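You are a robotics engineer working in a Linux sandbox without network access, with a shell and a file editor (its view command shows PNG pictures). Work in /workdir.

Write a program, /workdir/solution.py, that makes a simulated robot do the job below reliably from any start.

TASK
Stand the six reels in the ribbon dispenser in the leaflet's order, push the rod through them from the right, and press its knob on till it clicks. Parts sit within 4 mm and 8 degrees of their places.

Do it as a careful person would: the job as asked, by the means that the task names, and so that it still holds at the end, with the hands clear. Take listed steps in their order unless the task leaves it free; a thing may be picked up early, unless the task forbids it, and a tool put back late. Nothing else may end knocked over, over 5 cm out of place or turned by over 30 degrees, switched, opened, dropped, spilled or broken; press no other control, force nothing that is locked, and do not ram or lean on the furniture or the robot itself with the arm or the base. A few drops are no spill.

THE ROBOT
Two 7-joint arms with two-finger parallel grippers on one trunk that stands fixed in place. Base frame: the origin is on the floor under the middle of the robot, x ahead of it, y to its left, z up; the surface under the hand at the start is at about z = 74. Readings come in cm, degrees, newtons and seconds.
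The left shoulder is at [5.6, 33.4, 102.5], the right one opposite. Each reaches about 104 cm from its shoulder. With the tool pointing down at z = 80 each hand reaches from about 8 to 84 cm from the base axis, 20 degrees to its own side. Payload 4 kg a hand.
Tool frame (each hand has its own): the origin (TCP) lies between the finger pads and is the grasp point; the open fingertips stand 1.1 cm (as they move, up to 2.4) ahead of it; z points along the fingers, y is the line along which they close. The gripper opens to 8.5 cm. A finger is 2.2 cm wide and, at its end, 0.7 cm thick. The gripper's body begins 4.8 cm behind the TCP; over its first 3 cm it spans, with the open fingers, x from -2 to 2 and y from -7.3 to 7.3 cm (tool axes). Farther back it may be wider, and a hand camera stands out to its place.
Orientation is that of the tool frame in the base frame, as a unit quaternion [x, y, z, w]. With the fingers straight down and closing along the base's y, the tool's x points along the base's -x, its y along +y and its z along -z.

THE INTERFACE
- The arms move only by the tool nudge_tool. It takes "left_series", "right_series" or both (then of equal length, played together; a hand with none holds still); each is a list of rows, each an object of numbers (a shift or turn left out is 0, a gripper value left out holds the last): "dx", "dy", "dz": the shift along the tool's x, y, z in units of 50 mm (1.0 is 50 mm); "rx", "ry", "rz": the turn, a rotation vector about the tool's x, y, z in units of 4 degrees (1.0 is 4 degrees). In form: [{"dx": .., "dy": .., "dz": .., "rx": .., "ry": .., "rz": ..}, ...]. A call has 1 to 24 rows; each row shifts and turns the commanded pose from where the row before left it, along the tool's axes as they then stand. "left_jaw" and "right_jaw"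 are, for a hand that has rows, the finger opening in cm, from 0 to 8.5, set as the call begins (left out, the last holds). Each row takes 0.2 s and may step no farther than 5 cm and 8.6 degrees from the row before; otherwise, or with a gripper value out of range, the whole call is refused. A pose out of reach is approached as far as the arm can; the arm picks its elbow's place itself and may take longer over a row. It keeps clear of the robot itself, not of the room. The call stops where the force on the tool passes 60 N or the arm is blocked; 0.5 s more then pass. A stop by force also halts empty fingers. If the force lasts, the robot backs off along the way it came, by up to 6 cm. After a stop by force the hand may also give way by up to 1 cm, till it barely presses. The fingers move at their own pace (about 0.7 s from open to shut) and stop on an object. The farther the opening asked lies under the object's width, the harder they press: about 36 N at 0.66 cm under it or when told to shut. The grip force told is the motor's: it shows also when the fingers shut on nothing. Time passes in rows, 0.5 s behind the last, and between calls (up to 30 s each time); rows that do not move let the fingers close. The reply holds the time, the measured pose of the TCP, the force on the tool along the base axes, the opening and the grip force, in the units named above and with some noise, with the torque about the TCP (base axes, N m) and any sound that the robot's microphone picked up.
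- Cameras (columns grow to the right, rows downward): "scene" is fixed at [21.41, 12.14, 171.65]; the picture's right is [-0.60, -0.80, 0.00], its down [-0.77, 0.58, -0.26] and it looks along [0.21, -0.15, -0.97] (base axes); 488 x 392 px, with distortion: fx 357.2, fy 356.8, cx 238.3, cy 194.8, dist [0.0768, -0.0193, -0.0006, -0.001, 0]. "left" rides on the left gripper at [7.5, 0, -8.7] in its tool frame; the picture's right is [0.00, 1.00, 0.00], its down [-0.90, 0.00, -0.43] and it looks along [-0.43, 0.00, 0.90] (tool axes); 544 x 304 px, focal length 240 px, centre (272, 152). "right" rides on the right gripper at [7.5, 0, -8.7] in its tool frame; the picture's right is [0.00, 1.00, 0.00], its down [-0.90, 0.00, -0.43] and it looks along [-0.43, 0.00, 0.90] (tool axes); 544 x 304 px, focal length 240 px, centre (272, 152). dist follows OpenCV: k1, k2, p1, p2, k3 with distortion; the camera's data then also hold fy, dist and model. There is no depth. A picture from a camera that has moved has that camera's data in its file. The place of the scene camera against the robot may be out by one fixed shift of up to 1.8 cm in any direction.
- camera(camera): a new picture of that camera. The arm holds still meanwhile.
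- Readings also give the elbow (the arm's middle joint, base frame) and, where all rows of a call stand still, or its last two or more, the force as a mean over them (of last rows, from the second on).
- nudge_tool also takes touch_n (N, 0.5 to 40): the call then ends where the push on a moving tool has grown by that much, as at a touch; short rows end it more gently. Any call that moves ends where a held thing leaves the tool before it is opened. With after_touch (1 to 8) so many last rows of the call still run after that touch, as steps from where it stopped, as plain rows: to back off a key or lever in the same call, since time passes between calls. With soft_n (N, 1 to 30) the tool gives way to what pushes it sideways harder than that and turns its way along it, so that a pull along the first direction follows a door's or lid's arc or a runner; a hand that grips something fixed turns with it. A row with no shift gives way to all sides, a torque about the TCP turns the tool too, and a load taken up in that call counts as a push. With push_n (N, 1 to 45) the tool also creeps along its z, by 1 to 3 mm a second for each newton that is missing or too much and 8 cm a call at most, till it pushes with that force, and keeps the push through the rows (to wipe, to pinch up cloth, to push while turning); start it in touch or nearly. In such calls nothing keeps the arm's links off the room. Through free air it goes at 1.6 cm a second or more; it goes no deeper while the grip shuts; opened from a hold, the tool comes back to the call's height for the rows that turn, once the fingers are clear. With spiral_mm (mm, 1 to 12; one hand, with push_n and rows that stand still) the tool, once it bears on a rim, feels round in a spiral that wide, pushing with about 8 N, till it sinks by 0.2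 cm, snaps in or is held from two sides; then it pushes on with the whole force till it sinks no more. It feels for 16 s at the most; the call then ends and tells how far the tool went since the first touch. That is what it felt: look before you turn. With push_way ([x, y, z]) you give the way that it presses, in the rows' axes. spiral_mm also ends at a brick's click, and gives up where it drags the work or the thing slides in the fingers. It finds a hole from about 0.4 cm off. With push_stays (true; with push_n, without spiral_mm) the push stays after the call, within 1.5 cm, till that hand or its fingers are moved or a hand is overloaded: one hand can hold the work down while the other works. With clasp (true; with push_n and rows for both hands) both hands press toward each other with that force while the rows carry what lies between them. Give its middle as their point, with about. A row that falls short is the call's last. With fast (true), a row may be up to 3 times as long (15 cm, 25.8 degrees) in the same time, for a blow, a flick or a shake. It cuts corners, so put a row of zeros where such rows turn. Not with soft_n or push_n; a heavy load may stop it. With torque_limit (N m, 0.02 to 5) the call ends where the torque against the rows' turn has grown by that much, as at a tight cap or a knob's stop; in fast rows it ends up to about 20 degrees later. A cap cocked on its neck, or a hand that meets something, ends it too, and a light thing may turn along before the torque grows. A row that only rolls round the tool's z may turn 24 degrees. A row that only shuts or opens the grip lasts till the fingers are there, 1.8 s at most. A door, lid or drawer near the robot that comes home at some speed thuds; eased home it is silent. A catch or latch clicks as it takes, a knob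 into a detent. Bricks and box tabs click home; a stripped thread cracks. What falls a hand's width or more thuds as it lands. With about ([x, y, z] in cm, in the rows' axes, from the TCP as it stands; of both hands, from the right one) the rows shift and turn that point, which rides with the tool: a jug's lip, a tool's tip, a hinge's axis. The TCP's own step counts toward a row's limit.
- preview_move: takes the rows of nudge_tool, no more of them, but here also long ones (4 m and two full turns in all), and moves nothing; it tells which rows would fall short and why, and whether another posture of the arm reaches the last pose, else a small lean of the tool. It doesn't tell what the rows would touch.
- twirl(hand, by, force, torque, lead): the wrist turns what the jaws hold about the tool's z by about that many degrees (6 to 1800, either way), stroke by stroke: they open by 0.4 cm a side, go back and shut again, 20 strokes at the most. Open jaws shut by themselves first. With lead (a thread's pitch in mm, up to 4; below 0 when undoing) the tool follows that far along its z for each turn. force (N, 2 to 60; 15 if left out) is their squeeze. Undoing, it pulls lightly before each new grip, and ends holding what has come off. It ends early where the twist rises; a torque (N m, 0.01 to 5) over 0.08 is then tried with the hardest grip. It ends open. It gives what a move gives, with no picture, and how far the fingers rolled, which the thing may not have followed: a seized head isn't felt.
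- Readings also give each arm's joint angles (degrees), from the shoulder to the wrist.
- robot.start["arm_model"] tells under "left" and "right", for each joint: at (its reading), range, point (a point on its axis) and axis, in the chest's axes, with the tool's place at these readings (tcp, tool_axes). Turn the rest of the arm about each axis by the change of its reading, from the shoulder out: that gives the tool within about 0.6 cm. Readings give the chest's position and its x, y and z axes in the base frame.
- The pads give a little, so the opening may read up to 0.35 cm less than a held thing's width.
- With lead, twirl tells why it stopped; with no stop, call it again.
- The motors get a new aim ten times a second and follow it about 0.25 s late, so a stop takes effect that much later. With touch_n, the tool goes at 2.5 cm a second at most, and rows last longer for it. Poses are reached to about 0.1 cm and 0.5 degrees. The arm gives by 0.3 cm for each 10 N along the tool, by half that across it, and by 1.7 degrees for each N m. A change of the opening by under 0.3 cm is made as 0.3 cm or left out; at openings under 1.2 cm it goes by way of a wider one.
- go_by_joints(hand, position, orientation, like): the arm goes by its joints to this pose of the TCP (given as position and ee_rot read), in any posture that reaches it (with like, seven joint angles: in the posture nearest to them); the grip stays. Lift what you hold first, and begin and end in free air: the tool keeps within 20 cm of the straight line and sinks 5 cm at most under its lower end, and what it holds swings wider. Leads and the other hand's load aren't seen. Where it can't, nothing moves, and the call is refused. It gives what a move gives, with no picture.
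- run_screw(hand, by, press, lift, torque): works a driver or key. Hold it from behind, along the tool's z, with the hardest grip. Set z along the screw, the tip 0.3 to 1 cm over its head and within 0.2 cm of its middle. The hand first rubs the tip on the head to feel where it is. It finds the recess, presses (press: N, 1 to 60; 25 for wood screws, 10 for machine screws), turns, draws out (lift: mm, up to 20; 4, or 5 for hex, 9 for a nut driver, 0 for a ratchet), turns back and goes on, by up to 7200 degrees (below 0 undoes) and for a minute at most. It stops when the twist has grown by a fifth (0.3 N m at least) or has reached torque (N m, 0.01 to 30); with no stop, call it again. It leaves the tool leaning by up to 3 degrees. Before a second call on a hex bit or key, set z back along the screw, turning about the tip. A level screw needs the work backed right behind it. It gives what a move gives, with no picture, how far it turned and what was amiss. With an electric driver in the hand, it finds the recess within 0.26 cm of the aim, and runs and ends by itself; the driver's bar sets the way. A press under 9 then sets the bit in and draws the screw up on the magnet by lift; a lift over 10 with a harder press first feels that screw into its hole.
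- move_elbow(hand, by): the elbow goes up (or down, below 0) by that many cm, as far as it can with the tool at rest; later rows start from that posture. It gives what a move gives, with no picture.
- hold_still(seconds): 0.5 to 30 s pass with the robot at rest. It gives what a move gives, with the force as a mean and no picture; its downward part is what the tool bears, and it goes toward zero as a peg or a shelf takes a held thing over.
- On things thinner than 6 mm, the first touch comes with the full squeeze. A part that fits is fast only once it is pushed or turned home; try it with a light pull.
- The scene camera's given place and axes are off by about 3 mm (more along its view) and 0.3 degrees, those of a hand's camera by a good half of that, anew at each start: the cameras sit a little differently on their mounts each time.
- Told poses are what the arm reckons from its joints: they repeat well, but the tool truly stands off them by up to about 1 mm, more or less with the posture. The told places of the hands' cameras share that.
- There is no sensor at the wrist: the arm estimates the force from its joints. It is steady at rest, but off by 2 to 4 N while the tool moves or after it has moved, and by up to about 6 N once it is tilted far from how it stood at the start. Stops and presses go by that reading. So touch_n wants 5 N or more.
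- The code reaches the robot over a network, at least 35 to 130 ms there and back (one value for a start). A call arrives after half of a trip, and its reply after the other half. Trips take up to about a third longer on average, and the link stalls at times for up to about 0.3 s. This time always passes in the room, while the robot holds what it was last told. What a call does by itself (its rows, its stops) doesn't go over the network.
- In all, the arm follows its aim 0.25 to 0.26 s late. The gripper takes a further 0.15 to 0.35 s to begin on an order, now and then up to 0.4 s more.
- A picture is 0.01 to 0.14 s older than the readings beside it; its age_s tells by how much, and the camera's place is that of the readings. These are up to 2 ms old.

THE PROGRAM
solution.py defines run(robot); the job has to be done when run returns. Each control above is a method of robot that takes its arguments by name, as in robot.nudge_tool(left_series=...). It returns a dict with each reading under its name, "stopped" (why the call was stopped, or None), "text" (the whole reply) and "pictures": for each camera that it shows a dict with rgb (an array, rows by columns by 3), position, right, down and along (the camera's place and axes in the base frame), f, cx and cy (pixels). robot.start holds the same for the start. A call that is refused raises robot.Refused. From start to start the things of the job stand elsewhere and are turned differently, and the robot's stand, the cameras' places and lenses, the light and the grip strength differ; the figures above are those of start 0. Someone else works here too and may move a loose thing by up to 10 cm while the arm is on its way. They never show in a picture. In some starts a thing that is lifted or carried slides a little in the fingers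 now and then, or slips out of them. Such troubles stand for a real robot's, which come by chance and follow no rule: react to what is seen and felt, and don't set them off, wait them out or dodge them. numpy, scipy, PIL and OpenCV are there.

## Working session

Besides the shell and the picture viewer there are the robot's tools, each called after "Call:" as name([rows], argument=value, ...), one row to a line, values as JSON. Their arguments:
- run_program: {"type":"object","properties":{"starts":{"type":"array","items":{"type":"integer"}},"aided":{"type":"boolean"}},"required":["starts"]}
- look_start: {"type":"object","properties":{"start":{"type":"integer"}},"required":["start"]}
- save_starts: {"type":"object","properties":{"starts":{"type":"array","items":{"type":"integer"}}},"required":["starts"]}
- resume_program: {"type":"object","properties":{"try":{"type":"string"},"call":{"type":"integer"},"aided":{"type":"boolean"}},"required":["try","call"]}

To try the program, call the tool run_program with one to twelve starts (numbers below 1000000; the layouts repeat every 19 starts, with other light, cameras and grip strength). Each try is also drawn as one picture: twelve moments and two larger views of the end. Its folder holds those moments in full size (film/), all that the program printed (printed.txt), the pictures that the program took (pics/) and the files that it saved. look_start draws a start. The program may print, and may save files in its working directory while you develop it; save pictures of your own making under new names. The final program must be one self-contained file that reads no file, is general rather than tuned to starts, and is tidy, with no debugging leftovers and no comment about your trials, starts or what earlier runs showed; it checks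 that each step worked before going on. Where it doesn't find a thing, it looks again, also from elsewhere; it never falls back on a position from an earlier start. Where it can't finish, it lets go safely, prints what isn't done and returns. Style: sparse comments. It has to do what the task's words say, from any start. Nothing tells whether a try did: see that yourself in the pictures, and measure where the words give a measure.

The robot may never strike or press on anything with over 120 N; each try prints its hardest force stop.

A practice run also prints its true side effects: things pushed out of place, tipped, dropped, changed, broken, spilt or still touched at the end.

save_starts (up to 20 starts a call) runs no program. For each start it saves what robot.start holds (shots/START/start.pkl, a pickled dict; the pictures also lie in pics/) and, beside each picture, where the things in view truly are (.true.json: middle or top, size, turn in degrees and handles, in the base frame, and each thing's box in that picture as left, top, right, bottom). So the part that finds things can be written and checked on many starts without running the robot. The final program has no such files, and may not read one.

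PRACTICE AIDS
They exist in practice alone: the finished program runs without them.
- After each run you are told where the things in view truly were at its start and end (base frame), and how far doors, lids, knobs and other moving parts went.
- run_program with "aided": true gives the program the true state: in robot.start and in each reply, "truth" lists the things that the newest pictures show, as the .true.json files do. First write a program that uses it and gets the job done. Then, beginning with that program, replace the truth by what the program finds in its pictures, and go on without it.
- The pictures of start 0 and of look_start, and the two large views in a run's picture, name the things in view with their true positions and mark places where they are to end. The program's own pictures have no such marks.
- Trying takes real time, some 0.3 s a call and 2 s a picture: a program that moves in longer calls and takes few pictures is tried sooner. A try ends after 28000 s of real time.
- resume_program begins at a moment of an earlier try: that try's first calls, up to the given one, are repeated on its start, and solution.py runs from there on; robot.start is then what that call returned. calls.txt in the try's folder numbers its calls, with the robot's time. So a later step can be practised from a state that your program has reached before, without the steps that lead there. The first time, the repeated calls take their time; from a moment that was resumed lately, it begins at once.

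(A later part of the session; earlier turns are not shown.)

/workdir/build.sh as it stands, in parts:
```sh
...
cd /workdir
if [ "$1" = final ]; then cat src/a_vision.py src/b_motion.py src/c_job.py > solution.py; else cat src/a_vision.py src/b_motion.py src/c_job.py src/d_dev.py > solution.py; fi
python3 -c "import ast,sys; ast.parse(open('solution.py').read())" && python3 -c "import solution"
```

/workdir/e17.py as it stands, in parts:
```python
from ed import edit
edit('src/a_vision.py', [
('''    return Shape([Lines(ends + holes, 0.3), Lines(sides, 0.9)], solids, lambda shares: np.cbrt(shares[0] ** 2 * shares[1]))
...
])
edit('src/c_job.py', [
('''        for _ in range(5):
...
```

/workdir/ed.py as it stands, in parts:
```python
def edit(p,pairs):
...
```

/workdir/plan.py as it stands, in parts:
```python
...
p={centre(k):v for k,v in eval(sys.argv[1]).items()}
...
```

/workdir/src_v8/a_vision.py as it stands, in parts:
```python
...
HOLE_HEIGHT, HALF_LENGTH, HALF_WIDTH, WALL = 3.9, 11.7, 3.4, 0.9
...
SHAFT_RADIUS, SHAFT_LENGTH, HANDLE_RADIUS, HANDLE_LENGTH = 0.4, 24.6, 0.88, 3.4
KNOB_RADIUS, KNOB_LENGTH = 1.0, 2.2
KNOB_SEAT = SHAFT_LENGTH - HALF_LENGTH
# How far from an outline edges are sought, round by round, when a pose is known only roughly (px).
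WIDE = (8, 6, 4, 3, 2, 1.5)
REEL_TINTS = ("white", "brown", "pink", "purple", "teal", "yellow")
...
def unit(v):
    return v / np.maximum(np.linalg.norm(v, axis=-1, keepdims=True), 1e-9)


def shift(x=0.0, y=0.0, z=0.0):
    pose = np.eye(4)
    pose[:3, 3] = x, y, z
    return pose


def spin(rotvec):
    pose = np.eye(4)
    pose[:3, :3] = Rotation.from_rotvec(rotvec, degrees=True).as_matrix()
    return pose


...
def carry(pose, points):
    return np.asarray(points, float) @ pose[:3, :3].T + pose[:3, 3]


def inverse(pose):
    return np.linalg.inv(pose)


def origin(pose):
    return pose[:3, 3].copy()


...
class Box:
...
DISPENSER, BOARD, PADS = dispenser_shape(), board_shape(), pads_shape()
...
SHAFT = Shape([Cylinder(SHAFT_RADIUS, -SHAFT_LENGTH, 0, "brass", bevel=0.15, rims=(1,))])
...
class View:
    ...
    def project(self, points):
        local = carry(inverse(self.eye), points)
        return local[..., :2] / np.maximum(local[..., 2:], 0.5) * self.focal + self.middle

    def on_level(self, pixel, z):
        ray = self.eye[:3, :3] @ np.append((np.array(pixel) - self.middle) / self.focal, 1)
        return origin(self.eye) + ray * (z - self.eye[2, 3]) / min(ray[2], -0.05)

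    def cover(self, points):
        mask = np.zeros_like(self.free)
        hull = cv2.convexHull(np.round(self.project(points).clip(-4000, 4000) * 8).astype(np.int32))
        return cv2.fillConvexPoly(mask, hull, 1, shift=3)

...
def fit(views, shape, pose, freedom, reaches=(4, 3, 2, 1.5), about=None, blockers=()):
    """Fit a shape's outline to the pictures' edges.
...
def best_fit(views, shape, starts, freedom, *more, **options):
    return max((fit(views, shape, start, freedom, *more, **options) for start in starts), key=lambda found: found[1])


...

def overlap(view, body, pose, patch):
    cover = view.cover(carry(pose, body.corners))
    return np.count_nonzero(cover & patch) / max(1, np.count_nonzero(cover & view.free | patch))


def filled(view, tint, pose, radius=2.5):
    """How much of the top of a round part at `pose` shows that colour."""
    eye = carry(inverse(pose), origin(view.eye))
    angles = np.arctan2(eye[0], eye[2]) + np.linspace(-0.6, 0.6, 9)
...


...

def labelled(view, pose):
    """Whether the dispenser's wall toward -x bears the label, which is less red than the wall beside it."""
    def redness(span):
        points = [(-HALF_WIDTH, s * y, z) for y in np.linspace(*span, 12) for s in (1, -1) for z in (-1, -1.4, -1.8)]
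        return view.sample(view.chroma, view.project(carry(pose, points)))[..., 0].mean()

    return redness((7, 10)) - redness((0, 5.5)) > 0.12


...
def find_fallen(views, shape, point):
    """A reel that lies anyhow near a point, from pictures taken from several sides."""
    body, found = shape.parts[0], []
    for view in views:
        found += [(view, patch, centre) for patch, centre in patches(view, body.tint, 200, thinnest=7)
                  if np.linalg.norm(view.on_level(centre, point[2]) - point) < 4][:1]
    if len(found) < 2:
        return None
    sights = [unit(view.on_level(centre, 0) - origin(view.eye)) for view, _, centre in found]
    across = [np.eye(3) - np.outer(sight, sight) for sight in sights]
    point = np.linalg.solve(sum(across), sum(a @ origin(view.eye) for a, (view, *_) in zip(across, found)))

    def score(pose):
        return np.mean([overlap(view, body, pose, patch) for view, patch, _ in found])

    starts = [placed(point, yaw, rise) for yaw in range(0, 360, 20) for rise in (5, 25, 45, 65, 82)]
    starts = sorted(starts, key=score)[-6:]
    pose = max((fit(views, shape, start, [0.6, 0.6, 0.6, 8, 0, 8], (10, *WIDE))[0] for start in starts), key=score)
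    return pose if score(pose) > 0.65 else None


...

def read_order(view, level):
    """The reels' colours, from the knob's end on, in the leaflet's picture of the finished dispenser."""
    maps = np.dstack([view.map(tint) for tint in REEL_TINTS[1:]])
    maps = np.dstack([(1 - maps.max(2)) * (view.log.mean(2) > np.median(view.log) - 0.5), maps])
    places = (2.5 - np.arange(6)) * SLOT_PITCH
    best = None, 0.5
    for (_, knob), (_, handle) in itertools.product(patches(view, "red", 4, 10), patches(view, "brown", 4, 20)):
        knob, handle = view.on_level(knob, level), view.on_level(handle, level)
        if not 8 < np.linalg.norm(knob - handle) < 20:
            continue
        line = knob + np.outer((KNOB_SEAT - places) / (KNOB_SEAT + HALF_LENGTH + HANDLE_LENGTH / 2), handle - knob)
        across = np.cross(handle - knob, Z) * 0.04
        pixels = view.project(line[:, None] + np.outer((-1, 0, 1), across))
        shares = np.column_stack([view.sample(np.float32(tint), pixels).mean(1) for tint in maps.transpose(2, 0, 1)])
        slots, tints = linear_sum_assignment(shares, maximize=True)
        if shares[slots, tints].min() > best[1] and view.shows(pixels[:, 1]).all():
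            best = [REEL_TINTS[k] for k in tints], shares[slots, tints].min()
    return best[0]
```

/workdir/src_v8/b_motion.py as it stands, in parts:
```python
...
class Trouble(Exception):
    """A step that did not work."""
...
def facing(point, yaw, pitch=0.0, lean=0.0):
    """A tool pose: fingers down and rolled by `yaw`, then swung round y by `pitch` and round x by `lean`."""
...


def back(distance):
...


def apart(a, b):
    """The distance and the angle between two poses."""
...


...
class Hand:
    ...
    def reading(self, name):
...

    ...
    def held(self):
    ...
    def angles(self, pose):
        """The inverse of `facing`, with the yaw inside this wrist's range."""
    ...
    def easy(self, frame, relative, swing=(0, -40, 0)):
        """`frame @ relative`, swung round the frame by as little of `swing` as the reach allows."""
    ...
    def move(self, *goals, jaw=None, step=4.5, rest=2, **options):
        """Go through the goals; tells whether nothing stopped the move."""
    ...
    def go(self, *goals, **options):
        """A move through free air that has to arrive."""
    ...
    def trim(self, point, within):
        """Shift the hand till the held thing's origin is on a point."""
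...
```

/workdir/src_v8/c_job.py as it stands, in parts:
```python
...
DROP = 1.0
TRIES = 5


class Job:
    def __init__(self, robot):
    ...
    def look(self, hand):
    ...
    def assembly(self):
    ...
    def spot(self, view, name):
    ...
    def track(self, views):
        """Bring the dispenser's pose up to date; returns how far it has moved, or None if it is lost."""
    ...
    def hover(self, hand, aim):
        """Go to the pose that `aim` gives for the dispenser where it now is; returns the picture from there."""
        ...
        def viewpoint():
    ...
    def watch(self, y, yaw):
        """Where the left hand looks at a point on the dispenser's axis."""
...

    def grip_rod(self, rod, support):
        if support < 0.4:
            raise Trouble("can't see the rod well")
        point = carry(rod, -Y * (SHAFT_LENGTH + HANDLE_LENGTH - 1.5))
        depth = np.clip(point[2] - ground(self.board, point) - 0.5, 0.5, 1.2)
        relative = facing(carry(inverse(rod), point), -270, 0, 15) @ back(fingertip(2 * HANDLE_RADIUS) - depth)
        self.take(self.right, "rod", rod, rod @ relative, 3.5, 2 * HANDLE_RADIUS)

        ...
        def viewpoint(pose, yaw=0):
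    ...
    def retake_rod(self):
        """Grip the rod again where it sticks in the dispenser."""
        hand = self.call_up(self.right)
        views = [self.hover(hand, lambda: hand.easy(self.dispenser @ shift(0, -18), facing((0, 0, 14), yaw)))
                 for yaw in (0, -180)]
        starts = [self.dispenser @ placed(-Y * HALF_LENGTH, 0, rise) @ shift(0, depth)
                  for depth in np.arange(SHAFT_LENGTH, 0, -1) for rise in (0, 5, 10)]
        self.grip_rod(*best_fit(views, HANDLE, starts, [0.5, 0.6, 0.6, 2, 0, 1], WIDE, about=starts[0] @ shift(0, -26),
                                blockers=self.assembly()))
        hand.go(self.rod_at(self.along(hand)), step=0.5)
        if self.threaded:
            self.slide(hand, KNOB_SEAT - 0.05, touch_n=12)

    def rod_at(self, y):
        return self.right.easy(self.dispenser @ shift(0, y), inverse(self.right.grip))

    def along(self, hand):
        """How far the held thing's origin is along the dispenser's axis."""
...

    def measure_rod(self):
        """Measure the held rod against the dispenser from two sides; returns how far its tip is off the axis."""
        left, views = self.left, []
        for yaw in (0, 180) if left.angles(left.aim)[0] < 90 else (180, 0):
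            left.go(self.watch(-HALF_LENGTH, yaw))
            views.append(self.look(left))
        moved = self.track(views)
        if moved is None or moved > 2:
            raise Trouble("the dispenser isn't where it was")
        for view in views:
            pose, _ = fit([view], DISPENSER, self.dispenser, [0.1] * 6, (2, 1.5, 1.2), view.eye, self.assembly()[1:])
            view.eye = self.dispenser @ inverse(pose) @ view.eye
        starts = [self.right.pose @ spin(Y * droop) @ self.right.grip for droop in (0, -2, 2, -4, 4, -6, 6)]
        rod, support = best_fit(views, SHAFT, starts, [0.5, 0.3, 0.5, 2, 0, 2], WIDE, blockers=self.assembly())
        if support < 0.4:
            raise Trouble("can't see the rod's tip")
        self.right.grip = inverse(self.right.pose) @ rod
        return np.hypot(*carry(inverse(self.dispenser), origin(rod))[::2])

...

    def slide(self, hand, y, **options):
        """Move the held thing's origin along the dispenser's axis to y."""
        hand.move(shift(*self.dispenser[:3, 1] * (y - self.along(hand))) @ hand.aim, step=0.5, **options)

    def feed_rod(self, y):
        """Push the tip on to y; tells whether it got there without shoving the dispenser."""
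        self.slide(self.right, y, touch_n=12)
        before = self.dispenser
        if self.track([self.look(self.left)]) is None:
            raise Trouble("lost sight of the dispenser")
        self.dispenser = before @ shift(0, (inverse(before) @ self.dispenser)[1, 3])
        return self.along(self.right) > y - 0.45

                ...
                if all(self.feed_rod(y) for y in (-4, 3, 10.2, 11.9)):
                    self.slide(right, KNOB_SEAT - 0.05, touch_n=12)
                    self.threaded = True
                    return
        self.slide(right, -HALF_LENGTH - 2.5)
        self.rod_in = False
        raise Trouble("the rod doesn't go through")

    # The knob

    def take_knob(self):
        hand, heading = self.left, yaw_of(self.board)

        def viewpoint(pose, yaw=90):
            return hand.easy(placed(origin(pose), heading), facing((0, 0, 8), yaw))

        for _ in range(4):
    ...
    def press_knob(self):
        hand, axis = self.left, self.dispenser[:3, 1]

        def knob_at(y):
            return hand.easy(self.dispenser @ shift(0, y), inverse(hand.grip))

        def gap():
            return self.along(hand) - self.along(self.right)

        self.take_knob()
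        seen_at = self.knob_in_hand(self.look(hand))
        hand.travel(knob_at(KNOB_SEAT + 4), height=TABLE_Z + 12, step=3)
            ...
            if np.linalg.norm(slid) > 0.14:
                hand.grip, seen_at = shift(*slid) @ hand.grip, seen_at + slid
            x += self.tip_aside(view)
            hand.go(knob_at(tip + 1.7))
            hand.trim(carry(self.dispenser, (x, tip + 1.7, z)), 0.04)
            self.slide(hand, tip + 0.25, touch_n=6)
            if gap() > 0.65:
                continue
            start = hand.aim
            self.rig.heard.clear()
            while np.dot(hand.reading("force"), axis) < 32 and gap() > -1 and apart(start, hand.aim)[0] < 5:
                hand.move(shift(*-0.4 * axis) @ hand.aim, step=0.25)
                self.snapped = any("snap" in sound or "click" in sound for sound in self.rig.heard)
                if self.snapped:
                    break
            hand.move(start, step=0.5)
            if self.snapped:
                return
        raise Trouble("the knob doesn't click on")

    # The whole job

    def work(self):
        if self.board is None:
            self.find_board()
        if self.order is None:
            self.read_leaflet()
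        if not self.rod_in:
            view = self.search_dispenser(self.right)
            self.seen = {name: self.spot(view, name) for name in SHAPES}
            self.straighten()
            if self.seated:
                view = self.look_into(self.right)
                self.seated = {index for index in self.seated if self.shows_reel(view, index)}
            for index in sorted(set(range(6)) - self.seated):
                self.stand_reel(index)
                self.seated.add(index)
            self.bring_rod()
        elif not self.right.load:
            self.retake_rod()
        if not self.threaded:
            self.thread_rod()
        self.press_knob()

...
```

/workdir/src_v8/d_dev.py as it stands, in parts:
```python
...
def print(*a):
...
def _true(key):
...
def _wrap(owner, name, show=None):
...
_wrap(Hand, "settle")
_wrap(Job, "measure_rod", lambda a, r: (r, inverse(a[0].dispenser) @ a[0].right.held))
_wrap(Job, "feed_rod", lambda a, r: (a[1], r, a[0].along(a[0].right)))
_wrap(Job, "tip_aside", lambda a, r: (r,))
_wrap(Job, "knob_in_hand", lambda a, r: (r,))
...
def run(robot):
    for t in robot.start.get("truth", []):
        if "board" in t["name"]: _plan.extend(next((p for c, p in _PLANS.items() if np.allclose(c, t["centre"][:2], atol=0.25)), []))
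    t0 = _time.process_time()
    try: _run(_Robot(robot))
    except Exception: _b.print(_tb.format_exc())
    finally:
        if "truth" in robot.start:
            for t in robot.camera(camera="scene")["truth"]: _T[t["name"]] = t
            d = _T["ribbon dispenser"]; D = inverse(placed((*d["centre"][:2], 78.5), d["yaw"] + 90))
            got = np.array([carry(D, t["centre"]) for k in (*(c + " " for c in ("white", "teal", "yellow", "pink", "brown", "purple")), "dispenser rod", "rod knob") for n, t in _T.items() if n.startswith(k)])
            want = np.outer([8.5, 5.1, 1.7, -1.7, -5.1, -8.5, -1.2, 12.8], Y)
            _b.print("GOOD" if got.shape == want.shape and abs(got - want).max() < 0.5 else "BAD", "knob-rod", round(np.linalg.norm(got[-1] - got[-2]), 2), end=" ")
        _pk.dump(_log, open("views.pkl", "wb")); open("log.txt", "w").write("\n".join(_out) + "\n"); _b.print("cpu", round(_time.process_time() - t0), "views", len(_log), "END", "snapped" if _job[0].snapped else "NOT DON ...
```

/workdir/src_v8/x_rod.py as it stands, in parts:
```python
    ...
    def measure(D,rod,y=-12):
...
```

View /workdir/pics/m1.png

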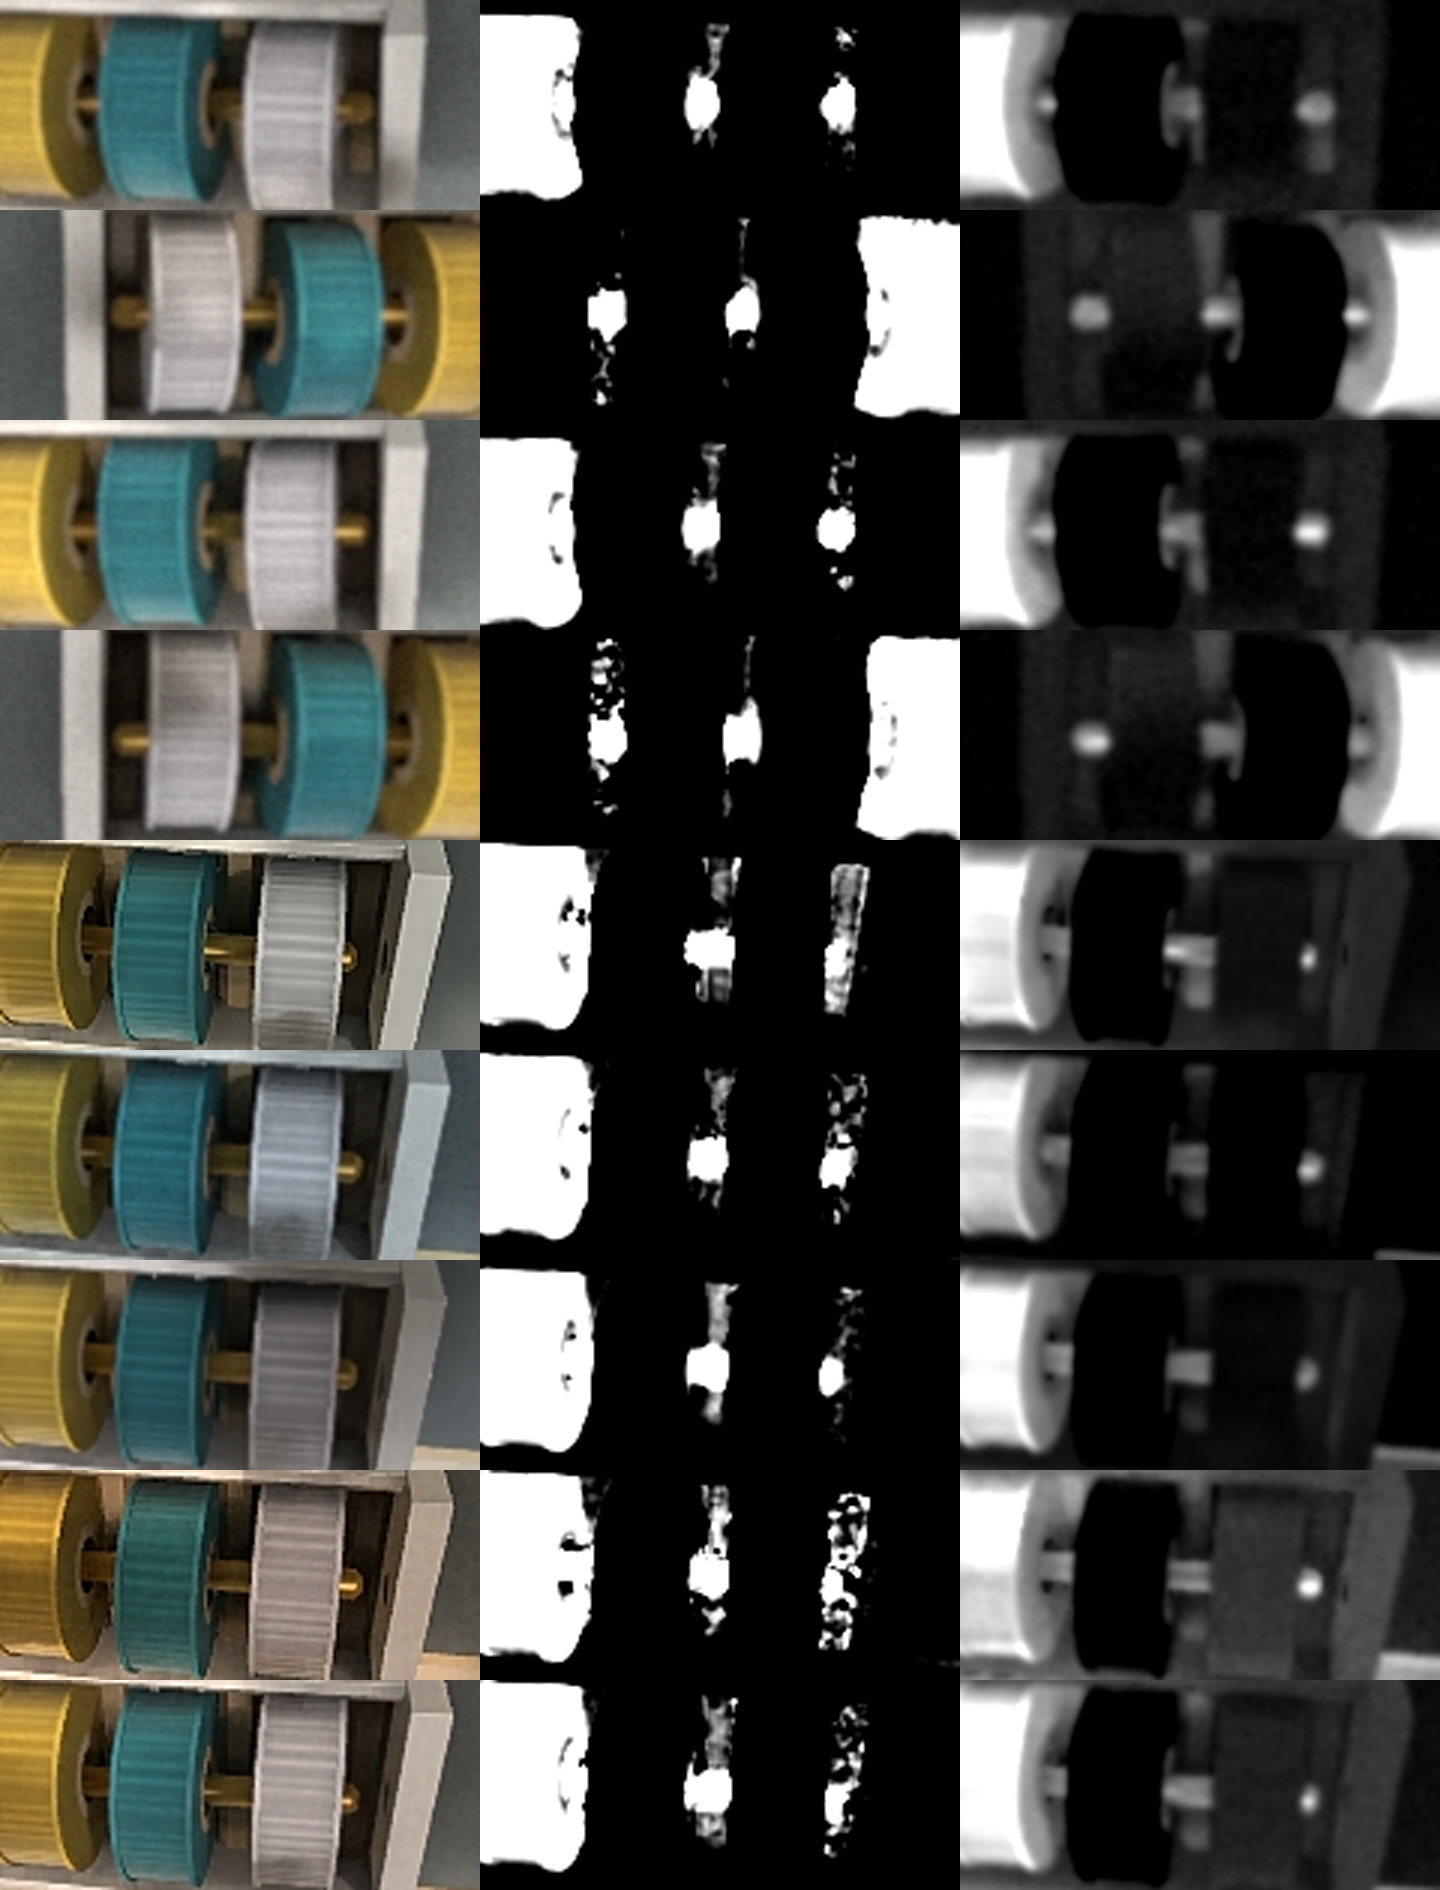

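```bash
cd /workdir && cat ed.py && cat > e18.py <<'E'
from ed import edit
edit('src/a_vision.py',[
('KNOB_SEAT = SHAFT_LENGTH - HALF_LENGTH\n','KNOB_SEAT = SHAFT_LENGTH - HALF_LENGTH\nLAST_GAP = 10.2\n'),
('def overlap(view, body','''def meet(views, pixels):
    """The point that the pictures show at these pixels."""
    sights = [unit(view.on_level(pixel, 0) - origin(view.eye)) for view, pixel in zip(views, pixels)]
    across = [np.eye(3) - np.outer(sight, sight) for sight in sights]
    return np.linalg.solve(sum(across), sum(a @ origin(view.eye) for a, view in zip(across, views)))


def overlap(view, body'''),
(('    sights = [unit(view.on_level(centre, 0)','    def score(pose):'),'''    point = meet([view for view, *_ in found], [centre for *_, centre in found])

'''),
('def labelled(view, pose):','''def shove(before, after, dispenser, end):
    """How far the dispenser has slid along its axis between two pictures that show one end from the same place."""
    top = dispenser @ shift(0, end * (HALF_LENGTH - 1.2), 1.6)
    x, y, width, height = cv2.boundingRect(before.cover(carry(top, Box((-3.7, -2, 0), (3.7, 2, 0)).corners)))
    match = cv2.matchTemplate(after.rgb, before.rgb[y:y + height, x:x + width], cv2.TM_CCOEFF_NORMED)
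    pixel = before.project(origin(top)) + cv2.minMaxLoc(match)[3] - (x, y)
    return carry(inverse(top), after.on_level(pixel, top[2, 3]))[1]


def labelled(view, pose):'''),
('def read_order(view, level):','''def find_tip(views, dispenser):
    """The rod in the shade between the last reel and the wall, where it is the yellowest spot."""
    pixels = []
    for view in views:
        gap = view.cover(carry(dispenser @ shift(0, LAST_GAP), Box((-0.8, -0.4, -0.8), (0.8, 0.4, 0.8)).corners)) > 0
        yellowness = view.rgb[gap] @ (0.5, 0.5, -1)
        weights = np.maximum(yellowness - (np.median(yellowness) + yellowness.max()) / 2, 1e-6)
        pixels.append(np.average(np.argwhere(gap), 0, weights)[::-1])
    return meet(views, pixels)


def read_order(view, level):'''),
])
edit('src/c_job.py',[
(('        hand.go(self.rod_at(self.along(hand)), step=0.5)\n','    def rod_at(self, y):'),'''        hand.go(self.rod_at(self.along(hand)), step=0.5)

'''),
(('    def measure_rod(self):','    def slide(self, hand'),'''    def both_sides(self, viewpoint):
        """Two pictures of the dispenser, each with its camera's pose set right against it."""
        left, views = self.left, []
        for yaw in (0, 180) if left.angles(left.aim)[0] < 90 else (180, 0):
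            left.go(viewpoint(yaw))
            views.append(self.look(left))
        moved = self.track(views)
        if moved is None or moved > 2:
            raise Trouble("the dispenser isn't where it was")
        for view in views:
            pose, _ = fit([view], DISPENSER, self.dispenser, [0.1] * 6, (2, 1.5, 1.2), view.eye, self.assembly()[1:])
            view.eye = self.dispenser @ inverse(pose) @ view.eye
        return views

    def measure_rod(self):
        """Measure the held rod in front of the dispenser."""
        views = self.both_sides(lambda yaw: self.watch(-HALF_LENGTH, yaw))
        starts = [self.right.pose @ spin(Y * droop) @ self.right.grip for droop in (0, -2, 2, -4, 4, -6, 6)]
        rod, support = best_fit(views, SHAFT, starts, [0.5, 0.3, 0.5, 2, 0, 2], WIDE, blockers=self.assembly())
        if support < 0.4:
            raise Trouble("can't see the rod's tip")
        return rod

    def measure_tip(self):
        """Measure how the rod has turned in the hand from its tip, which is in the last gap."""
        tip = find_tip(self.both_sides(self.watch_exit), self.dispenser)
        handle = self.right.held @ shift(0, -SHAFT_LENGTH)
        return handle @ spin(np.degrees(np.cross(Y, unit(carry(inverse(handle), tip))))) @ shift(0, SHAFT_LENGTH)

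    def aim_rod(self, point):
        """Lay the rod along the dispenser's axis, with its tip at a point."""
        hand, axis = self.right, self.dispenser[:3, 1]
        for _ in range(8):
            skew = np.degrees(np.cross(hand.held[:3, 1], axis))
            if hand.held[:3, 1] @ axis < 0.96:
                raise Trouble("the rod lies askew in the hand")
            if np.linalg.norm(skew) < 0.15:
                break
            pivot, gain = origin(hand.held), 1 if np.linalg.norm(skew) > 0.6 else 0.6
            hand.move(shift(*pivot + gain * (point - pivot)) @ spin(gain * skew) @ shift(*-pivot) @ hand.aim, step=1)
        hand.trim(point, 0.04)

    def line_up(self, measure, *place):
        """Measure and aim by turns till the tip is seen at a place in the dispenser's frame."""
        for _ in range(4):
            rod = measure()
            self.right.grip = inverse(self.right.pose) @ rod
            self.aim_rod(carry(self.dispenser, place))
            x, y, z = carry(inverse(self.dispenser), origin(rod)) - place
            if np.hypot(x, z) < 0.15 and abs(y) < 0.5:
                return

'''),
(('    def feed_rod(self, y):','    # The knob'),'''    def feed_rod(self, end, *stops):
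        """Push the tip from stop to stop, watching one end; tells whether it went without shoving the dispenser."""
        if end > 0:
            self.left.go(self.watch_exit(180 * (self.left.angles(self.left.aim)[0] > 90)))
        before, start = self.look(self.left), self.dispenser
        for y in stops:
            way = abs(y - self.along(self.right))
            self.slide(self.right, y, touch_n=12)
            self.dispenser = start @ shift(0, np.clip(shove(before, self.look(self.left), start, end), -1, way + 1))
            if self.along(self.right) < y - 0.45:
                return False
        return True

    def pass_reels(self, x, z):
        door = -HALF_LENGTH - 0.8
        if self.rod_in:
            self.slide(self.right, door)
            self.rod_in = False
        self.line_up(self.measure_rod, x, door, z)
        self.rod_in = True
        return self.feed_rod(-1, -HALF_LENGTH + 1) and self.feed_rod(1, -4, 3, LAST_GAP)

    def pass_wall(self):
        for aim in (None, *AIMS[1:4]):
            if aim:
                self.slide(self.right, LAST_GAP + 0.2)
                self.line_up(self.measure_tip, aim[0], LAST_GAP + 0.2, aim[1])
            if self.feed_rod(1, HALF_LENGTH):
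                self.slide(self.right, KNOB_SEAT - 0.05, touch_n=12)
                outside = self.dispenser @ shift(0, HALF_LENGTH + 0.55)
                return filled(self.look(self.left), "brass", outside, SHAFT_RADIUS) > 0.5
        return False

    def thread_rod(self):
        self.threaded = False
        if self.rod_in:
            self.hover(self.left, lambda: self.watch(0, 0) @ back(5))
            self.threaded = self.along(self.right) > LAST_GAP and self.pass_wall()
        self.threaded = self.threaded or any(self.pass_reels(*aim) and self.pass_wall() for aim in AIMS)
        if not self.threaded:
            self.slide(self.right, -HALF_LENGTH - 2.5)
            self.rod_in = False
            raise Trouble("the rod doesn't go through")

'''),
('    def grip_rod(self, rod, support):','''    def watch_exit(self, yaw):
        return self.left.easy(self.dispenser @ shift(0, LAST_GAP), facing((0, 0, 0), yaw, -12) @ back(9.5))

    def grip_rod(self, rod, support):'''),
('TRIES = 5\n','''TRIES = 5
# Where the rod's tip is aimed, try by try: beside and above the middle of a hole.
AIMS = ((0, 0), (0, 0.05), (0, 0.2), (-0.15, 0.05), (0.15, 0.05), (0, -0.15))
'''),
('''        if not self.threaded:
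            self.thread_rod()
        self.press_knob()''','''        self.thread_rod()
        self.press_knob()'''),
(('            start = hand.aim\n            self.rig.heard.clear()','    # The whole job'),'''            start = hand.aim
            self.rig.heard.clear()
            while np.dot(hand.reading("force"), axis) < 32 and gap() > -1 and apart(start, hand.aim)[0] < 5:
                hand.move(shift(*-0.4 * axis) @ hand.aim, step=0.25)
                self.snapped = any("snap" in sound or "click" in sound for sound in self.rig.heard)
                if self.snapped:
                    break
            hand.move(start, step=0.5)
            if self.snapped:
                return
            # The other hand has given way, so the rod has to be pushed home anew.
            hand.go(knob_at(tip + 2.7))
            self.right.aim = self.right.pose
            break
        raise Trouble("the knob doesn't click on")

'''),
])
E
python3 e18.py && sed -n '/def retake_rod/,/# The whole job/p' src/c_job.py | head -30; cat plan.py
```

```text
def edit(p,pairs):
    s=open(p).read()
    for a,b in pairs:
        if isinstance(a,tuple):
            i=s.index(a[0]); j=s.index(a[1],i) if a[1] else len(s); s=s[:i]+b+s[j:]
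        else:
            assert s.count(a)==1,(s.count(a),a); s=s.replace(a,b)
    open(p,'w').write(s)
    def retake_rod(self):
        """Grip the rod again where it sticks in the dispenser."""
        hand = self.call_up(self.right)
        views = [self.hover(hand, lambda: hand.easy(self.dispenser @ shift(0, -18), facing((0, 0, 14), yaw)))
                 for yaw in (0, -180)]
        starts = [self.dispenser @ placed(-Y * HALF_LENGTH, 0, rise) @ shift(0, depth)
                  for depth in np.arange(SHAFT_LENGTH, 0, -1) for rise in (0, 5, 10)]
        self.grip_rod(*best_fit(views, HANDLE, starts, [0.5, 0.6, 0.6, 2, 0, 1], WIDE, about=starts[0] @ shift(0, -26),
                                blockers=self.assembly()))
        hand.go(self.rod_at(self.along(hand)), step=0.5)

    def rod_at(self, y):
        return self.right.easy(self.dispenser @ shift(0, y), inverse(self.right.grip))

    def along(self, hand):
        """How far the held thing's origin is along the dispenser's axis."""
        return carry(inverse(self.dispenser), origin(hand.held))[1]

    def both_sides(self, viewpoint):
        """Two pictures of the dispenser, each with its camera's pose set right against it."""
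        left, views = self.left, []
        for yaw in (0, 180) if left.angles(left.aim)[0] < 90 else (180, 0):
            left.go(viewpoint(yaw))
            views.append(self.look(left))
        moved = self.track(views)
        if moved is None or moved > 2:
            raise Trouble("the dispenser isn't where it was")
        for view in views:
            pose, _ = fit([view], DISPENSER, self.dispenser, [0.1] * 6, (2, 1.5, 1.2), view.eye, self.assembly()[1:])
            view.eye = self.dispenser @ inverse(pose) @ view.eye
import sys,re,json,glob
def centre(k):
    for f in glob.glob(f'/workdir/shots/{k%19}/pics/*.true.json')+glob.glob(f'/workdir/shots/{k%19+19}/pics/*.true.json'):
        j=json.load(open(f)); j=j if isinstance(j,list) else j.get('things',j)
        for t in j:
            if 'board' in t['name']: return tuple(t['centre'][:2])
p={centre(k):v for k,v in eval(sys.argv[1]).items()}
s=open('/workdir/solution.py').read().replace('_PLANS = {}','_PLANS = '+repr(p)); open('/workdir/solution.py','w').write(s); print(p)
```

```bash
cd /workdir && cat > e19.py <<'E'
from ed import edit
edit('src/a_vision.py',[('LAST_GAP = 10.2\n','LAST_GAP = 10.3\n'),('Box((-0.8, -0.4, -0.8), (0.8, 0.4, 0.8))','Box((-0.8, -0.5, -0.8), (0.8, 0.2, 0.8))')])
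edit('src/c_job.py',[
(('    def pass_wall(self):','        self.threaded = self.threaded or'),'''    def pass_wall(self):
        """Push the rod home; tells whether its tip is seen outside the far wall."""
        for attempt, (x, z) in enumerate(AIMS[:4]):
            if attempt:
                self.slide(self.right, LAST_GAP)
                self.line_up(self.measure_tip, x, LAST_GAP, z)
            self.feed_rod(1, HALF_LENGTH, KNOB_SEAT - 0.05)
            if filled(self.look(self.left), "brass", self.dispenser @ shift(0, KNOB_SEAT - 0.65), SHAFT_RADIUS) > 0.5:
                return True
        return False

    def thread_rod(self):
        self.threaded = False
        if self.rod_in:
            self.hover(self.left, lambda: self.watch(6, 180))
            self.threaded = self.along(self.right) > LAST_GAP - 0.5 and self.pass_wall()
'''),
(('            # The other hand has given way','        raise Trouble("the knob doesn\'t click on")'),'''            # The right hand has given way under the push.
            hand.go(knob_at(tip + 2.7))
            self.right.aim = self.right.pose
            self.right.move(home, step=0.5, touch_n=12)
'''),
('        hand, axis = self.left, self.dispenser[:3, 1]\n\n        def knob_at','        hand, axis, home = self.left, self.dispenser[:3, 1], self.right.pose\n\n        def knob_at'),
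])
edit('src/d_dev.py',[
('_wrap(Job, "measure_rod", lambda a, r: (r, inverse(a[0].dispenser) @ a[0].right.held))\n_wrap(Job, "feed_rod", lambda a, r: (a[1], r, a[0].along(a[0].right)))\n',
'''_wrap(Job, "measure_rod", lambda a, r: (inverse(a[0].dispenser) @ r,))
_wrap(Job, "measure_tip", lambda a, r: (inverse(a[0].dispenser) @ r, "believed", origin(inverse(a[0].dispenser) @ a[0].right.held), _true("rod")))
_wrap(Job, "feed_rod", lambda a, r: (a[1:], r, a[0].along(a[0].right), origin(a[0].dispenser), _true("dispenser")))
_wrap(None, "shove", lambda a, r: (a[0], a[1], r))
_pw, _SKEW = Job.pass_wall, []
def _pass_wall(self):
    if self.along(self.right) < 10.7:
        if _SKEW:
            x, z = _SKEW.pop(0); h = self.right; p = carry(h.held, -Y * 22.4)
            h.move(shift(*p) @ spin(np.degrees([z / 22.4, 0, -x / 22.4])) @ shift(*-p) @ h.aim, step=1); print("SKEW", x, z)
        if _PROBE:
            d = self.dispenser; self.measure_tip(); self.dispenser = d
    return _pw(self)
Job.pass_wall, _PROBE = _pass_wall, False
'''),
('    t0 = _time.process_time()','    _SKEW.extend(p[2] for p in _plan if p[0] == "skew")\n    t0 = _time.process_time()'),
])
E
python3 e19.py && ./build.sh && sed -i 's/_pass_wall, False/_pass_wall, True/' solution.py && python3 plan.py "{7:[('skew',0,(0,-0.4),0)], 1:[('skew',0,(0.4,0),0)], 2:[('skew',0,(0,0.45),0)], 3:[('skew',0,(-0.4,-0.2),0)]}"
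```

```text
{(65.8, -17.3): [('skew', 0, (0, -0.4), 0)], (40.9, -7.2): [('skew', 0, (0.4, 0), 0)], (44.1, -12.4): [('skew', 0, (0, 0.45), 0)], (36.7, -9.6): [('skew', 0, (-0.4, -0.2), 0)]}
```

Call:
run_program(starts=[1014,77,78,79], aided=true)

```text
start 1014: the program ran to its end; ended at 354 s after 209 calls; force stops 0; side effects: none; picture: runs/047_start1014/film.png
truly, at the start (base frame, cm): ribbon dispenser middle [75.5, -11.7, 77.3], turned -99.0 degrees; white tulle reel middle [56.6, -37.2, 77.3], turned 1.0 degrees; teal tulle reel middle [56.2, 7.6, 77.3], turned 1.0 degrees; yellow satin reel middle [56.7, -42.4, 77.3], turned 1.0 degrees; pink lace reel middle [56.3, -2.8, 77.3], turned 1.0 degrees; brown velvet reel middle [56.6, -32.0, 77.3], turned 1.0 degrees; purple satin reel middle [56.3, 2.4, 77.3], turned 1.0 degrees; dispenser rod middle [64.3, -21.7, 76.6], turned -179.0 degrees; rod knob middle [64.0, 2.7, 76.2], turned 160.0 degrees; reel project board middle [65.8, -17.3, 75.3], turned -89.0 degrees
truly, at the end (base frame, cm): ribbon dispenser middle [72.4, -13.8, 77.3], turned -89.0 degrees; white tulle reel middle [72.2, -5.2, 78.4], turned -179.0 degrees; teal tulle reel middle [72.3, -8.6, 78.5], turned -179.0 degrees; yellow satin reel middle [72.3, -12.1, 78.5], turned -179.0 degrees; pink lace reel middle [72.6, -15.4, 78.5], turned 1.0 degrees; brown velvet reel middle [72.6, -18.9, 78.5], turned 1.0 degrees; purple satin reel middle [72.7, -22.3, 78.5], turned 1.0 degrees; dispenser rod middle [72.5, -14.9, 78.4], turned -179.0 degrees; rod knob middle [72.3, -0.9, 78.4], turned -179.0 degrees
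160: SKEW 0 -0.40
208: Done.
GOOD knob-rod 14.0 cpu 21 views 53 END snapped

start 77: the program ran to its end; ended at 414 s after 253 calls; force stops 0; side effects: none; picture: runs/047_start77/film.png
truly, at the start (base frame, cm): ribbon dispenser middle [51.8, -5.6, 77.3], turned 88.0 degrees; white tulle reel middle [32.1, -27.3, 77.3], turned 2.0 degrees; teal tulle reel middle [30.9, 17.5, 77.3], turned 2.0 degrees; yellow satin reel middle [32.2, -32.5, 77.3], turned 2.0 degrees; pink lace reel middle [31.1, 7.1, 77.3], turned 2.0 degrees; brown velvet reel middle [31.9, -22.1, 77.3], turned 2.0 degrees; purple satin reel middle [31.0, 12.3, 77.3], turned 2.0 degrees; dispenser rod middle [39.4, -11.7, 76.6], turned -178.0 degrees; rod knob middle [38.7, 12.8, 76.2], turned 161.0 degrees; reel project board middle [40.9, -7.2, 75.3], turned -88.0 degrees; dispenser leaflet middle [74.3, 3.0, 87.3], turned -96.0 degrees
truly, at the end (base frame, cm): ribbon dispenser middle [51.1, -5.1, 77.3], turned -89.0 degrees; white tulle reel middle [50.9, 3.5, 78.5], turned -180.0 degrees; teal tulle reel middle [51.1, 0.1, 78.5], turned 1.0 degrees; yellow satin reel middle [50.9, -3.4, 78.5], turned -180.0 degrees; pink lace reel middle [51.1, -6.8, 78.5], turned -179.0 degrees; brown velvet reel middle [51.1, -10.2, 78.5], turned -179.0 degrees; purple satin reel middle [51.3, -13.6, 78.5], turned 1.0 degrees; dispenser rod middle [51.1, -6.3, 78.4], turned -179.0 degrees; rod knob middle [50.9, 7.7, 78.4], turned -179.0 degrees
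147: SKEW 0.40 0
252: Done.
GOOD knob-rod 14.0 cpu 15 views 65 END snapped

start 78: the program ran to its end; ended at 394 s after 225 calls; force stops 0; side effects: none; picture: runs/047_start78/film.png
truly, at the start (base frame, cm): ribbon dispenser middle [49.3, -11.3, 77.3], turned 90.0 degrees; white tulle reel middle [34.3, -32.0, 77.3], turned -1.0 degrees; teal tulle reel middle [35.2, 12.8, 77.3], turned -1.0 degrees; yellow satin reel middle [34.2, -37.2, 77.3], turned -1.0 degrees; pink lace reel middle [35.0, 2.4, 77.3], turned -1.0 degrees; brown velvet reel middle [34.4, -26.8, 77.3], turned -1.0 degrees; purple satin reel middle [35.1, 7.6, 77.3], turned -1.0 degrees; dispenser rod middle [42.4, -16.7, 76.6], turned 179.0 degrees; rod knob middle [42.8, 7.7, 76.2], turned 159.0 degrees; reel project board middle [44.1, -12.4, 75.3], turned -91.0 degrees; dispenser leaflet middle [72.8, -13.2, 87.3], turned -90.0 degrees
truly, at the end (base frame, cm): ribbon dispenser middle [50.7, -11.1, 77.3], turned -91.0 degrees; white tulle reel middle [51.0, -2.6, 78.5], turned -1.0 degrees; teal tulle reel middle [51.0, -6.0, 78.4], turned -1.0 degrees; yellow satin reel middle [50.9, -9.5, 78.4], turned -1.0 degrees; pink lace reel middle [50.9, -12.9, 78.4], turned -1.0 degrees; brown velvet reel middle [50.6, -16.3, 78.5], turned 180.0 degrees; purple satin reel middle [50.7, -19.7, 78.5], turned -1.0 degrees; dispenser rod middle [50.7, -12.3, 78.4], turned 179.0 degrees; rod knob middle [50.9, 1.7, 78.4], turned 179.0 degrees
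147: SKEW 0 0.45
224: Done.
GOOD knob-rod 14.0 cpu 17 views 58 END snapped

start 79: the program ran to its end; ended at 436 s after 262 calls; force stops 0; side effects: none; picture: runs/047_start79/film.png
truly, at the start (base frame, cm): ribbon dispenser middle [46.7, -5.3, 77.3], turned 75.0 degrees; white tulle reel middle [27.0, -29.3, 77.3], turned -1.0 degrees; teal tulle reel middle [27.7, 15.5, 77.3], turned -1.0 degrees; yellow satin reel middle [27.0, -34.5, 77.3], turned -1.0 degrees; pink lace reel middle [27.5, 5.1, 77.3], turned -1.0 degrees; brown velvet reel middle [27.1, -24.1, 77.3], turned -1.0 degrees; purple satin reel middle [27.6, 10.3, 77.3], turned -1.0 degrees; dispenser rod middle [35.0, -14.0, 76.6], turned 179.0 degrees; rod knob middle [35.3, 10.5, 76.2], turned 159.0 degrees; reel project board middle [36.7, -9.6, 75.3], turned -91.0 degrees; dispenser leaflet middle [67.8, -19.9, 87.3], turned -93.0 degrees
truly, at the end (base frame, cm): ribbon dispenser middle [46.6, -4.6, 77.3], turned -91.0 degrees; white tulle reel middle [46.7, 3.9, 78.4], turned 179.0 degrees; teal tulle reel middle [46.9, 0.6, 78.4], turned 0.0 degrees; yellow satin reel middle [46.5, -2.9, 78.4], turned 179.0 degrees; pink lace reel middle [46.7, -6.3, 78.5], turned -1.0 degrees; brown velvet reel middle [46.4, -9.7, 78.5], turned 179.0 degrees; purple satin reel middle [46.6, -13.0, 78.4], turned -1.0 degrees; dispenser rod middle [46.6, -5.7, 78.4], turned 179.0 degrees; rod knob middle [46.9, 8.3, 78.4], turned 179.0 degrees
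178: SKEW -0.40 -0.20
261: Done.
GOOD knob-rod 14.0 cpu 18 views 60 END snapped
```

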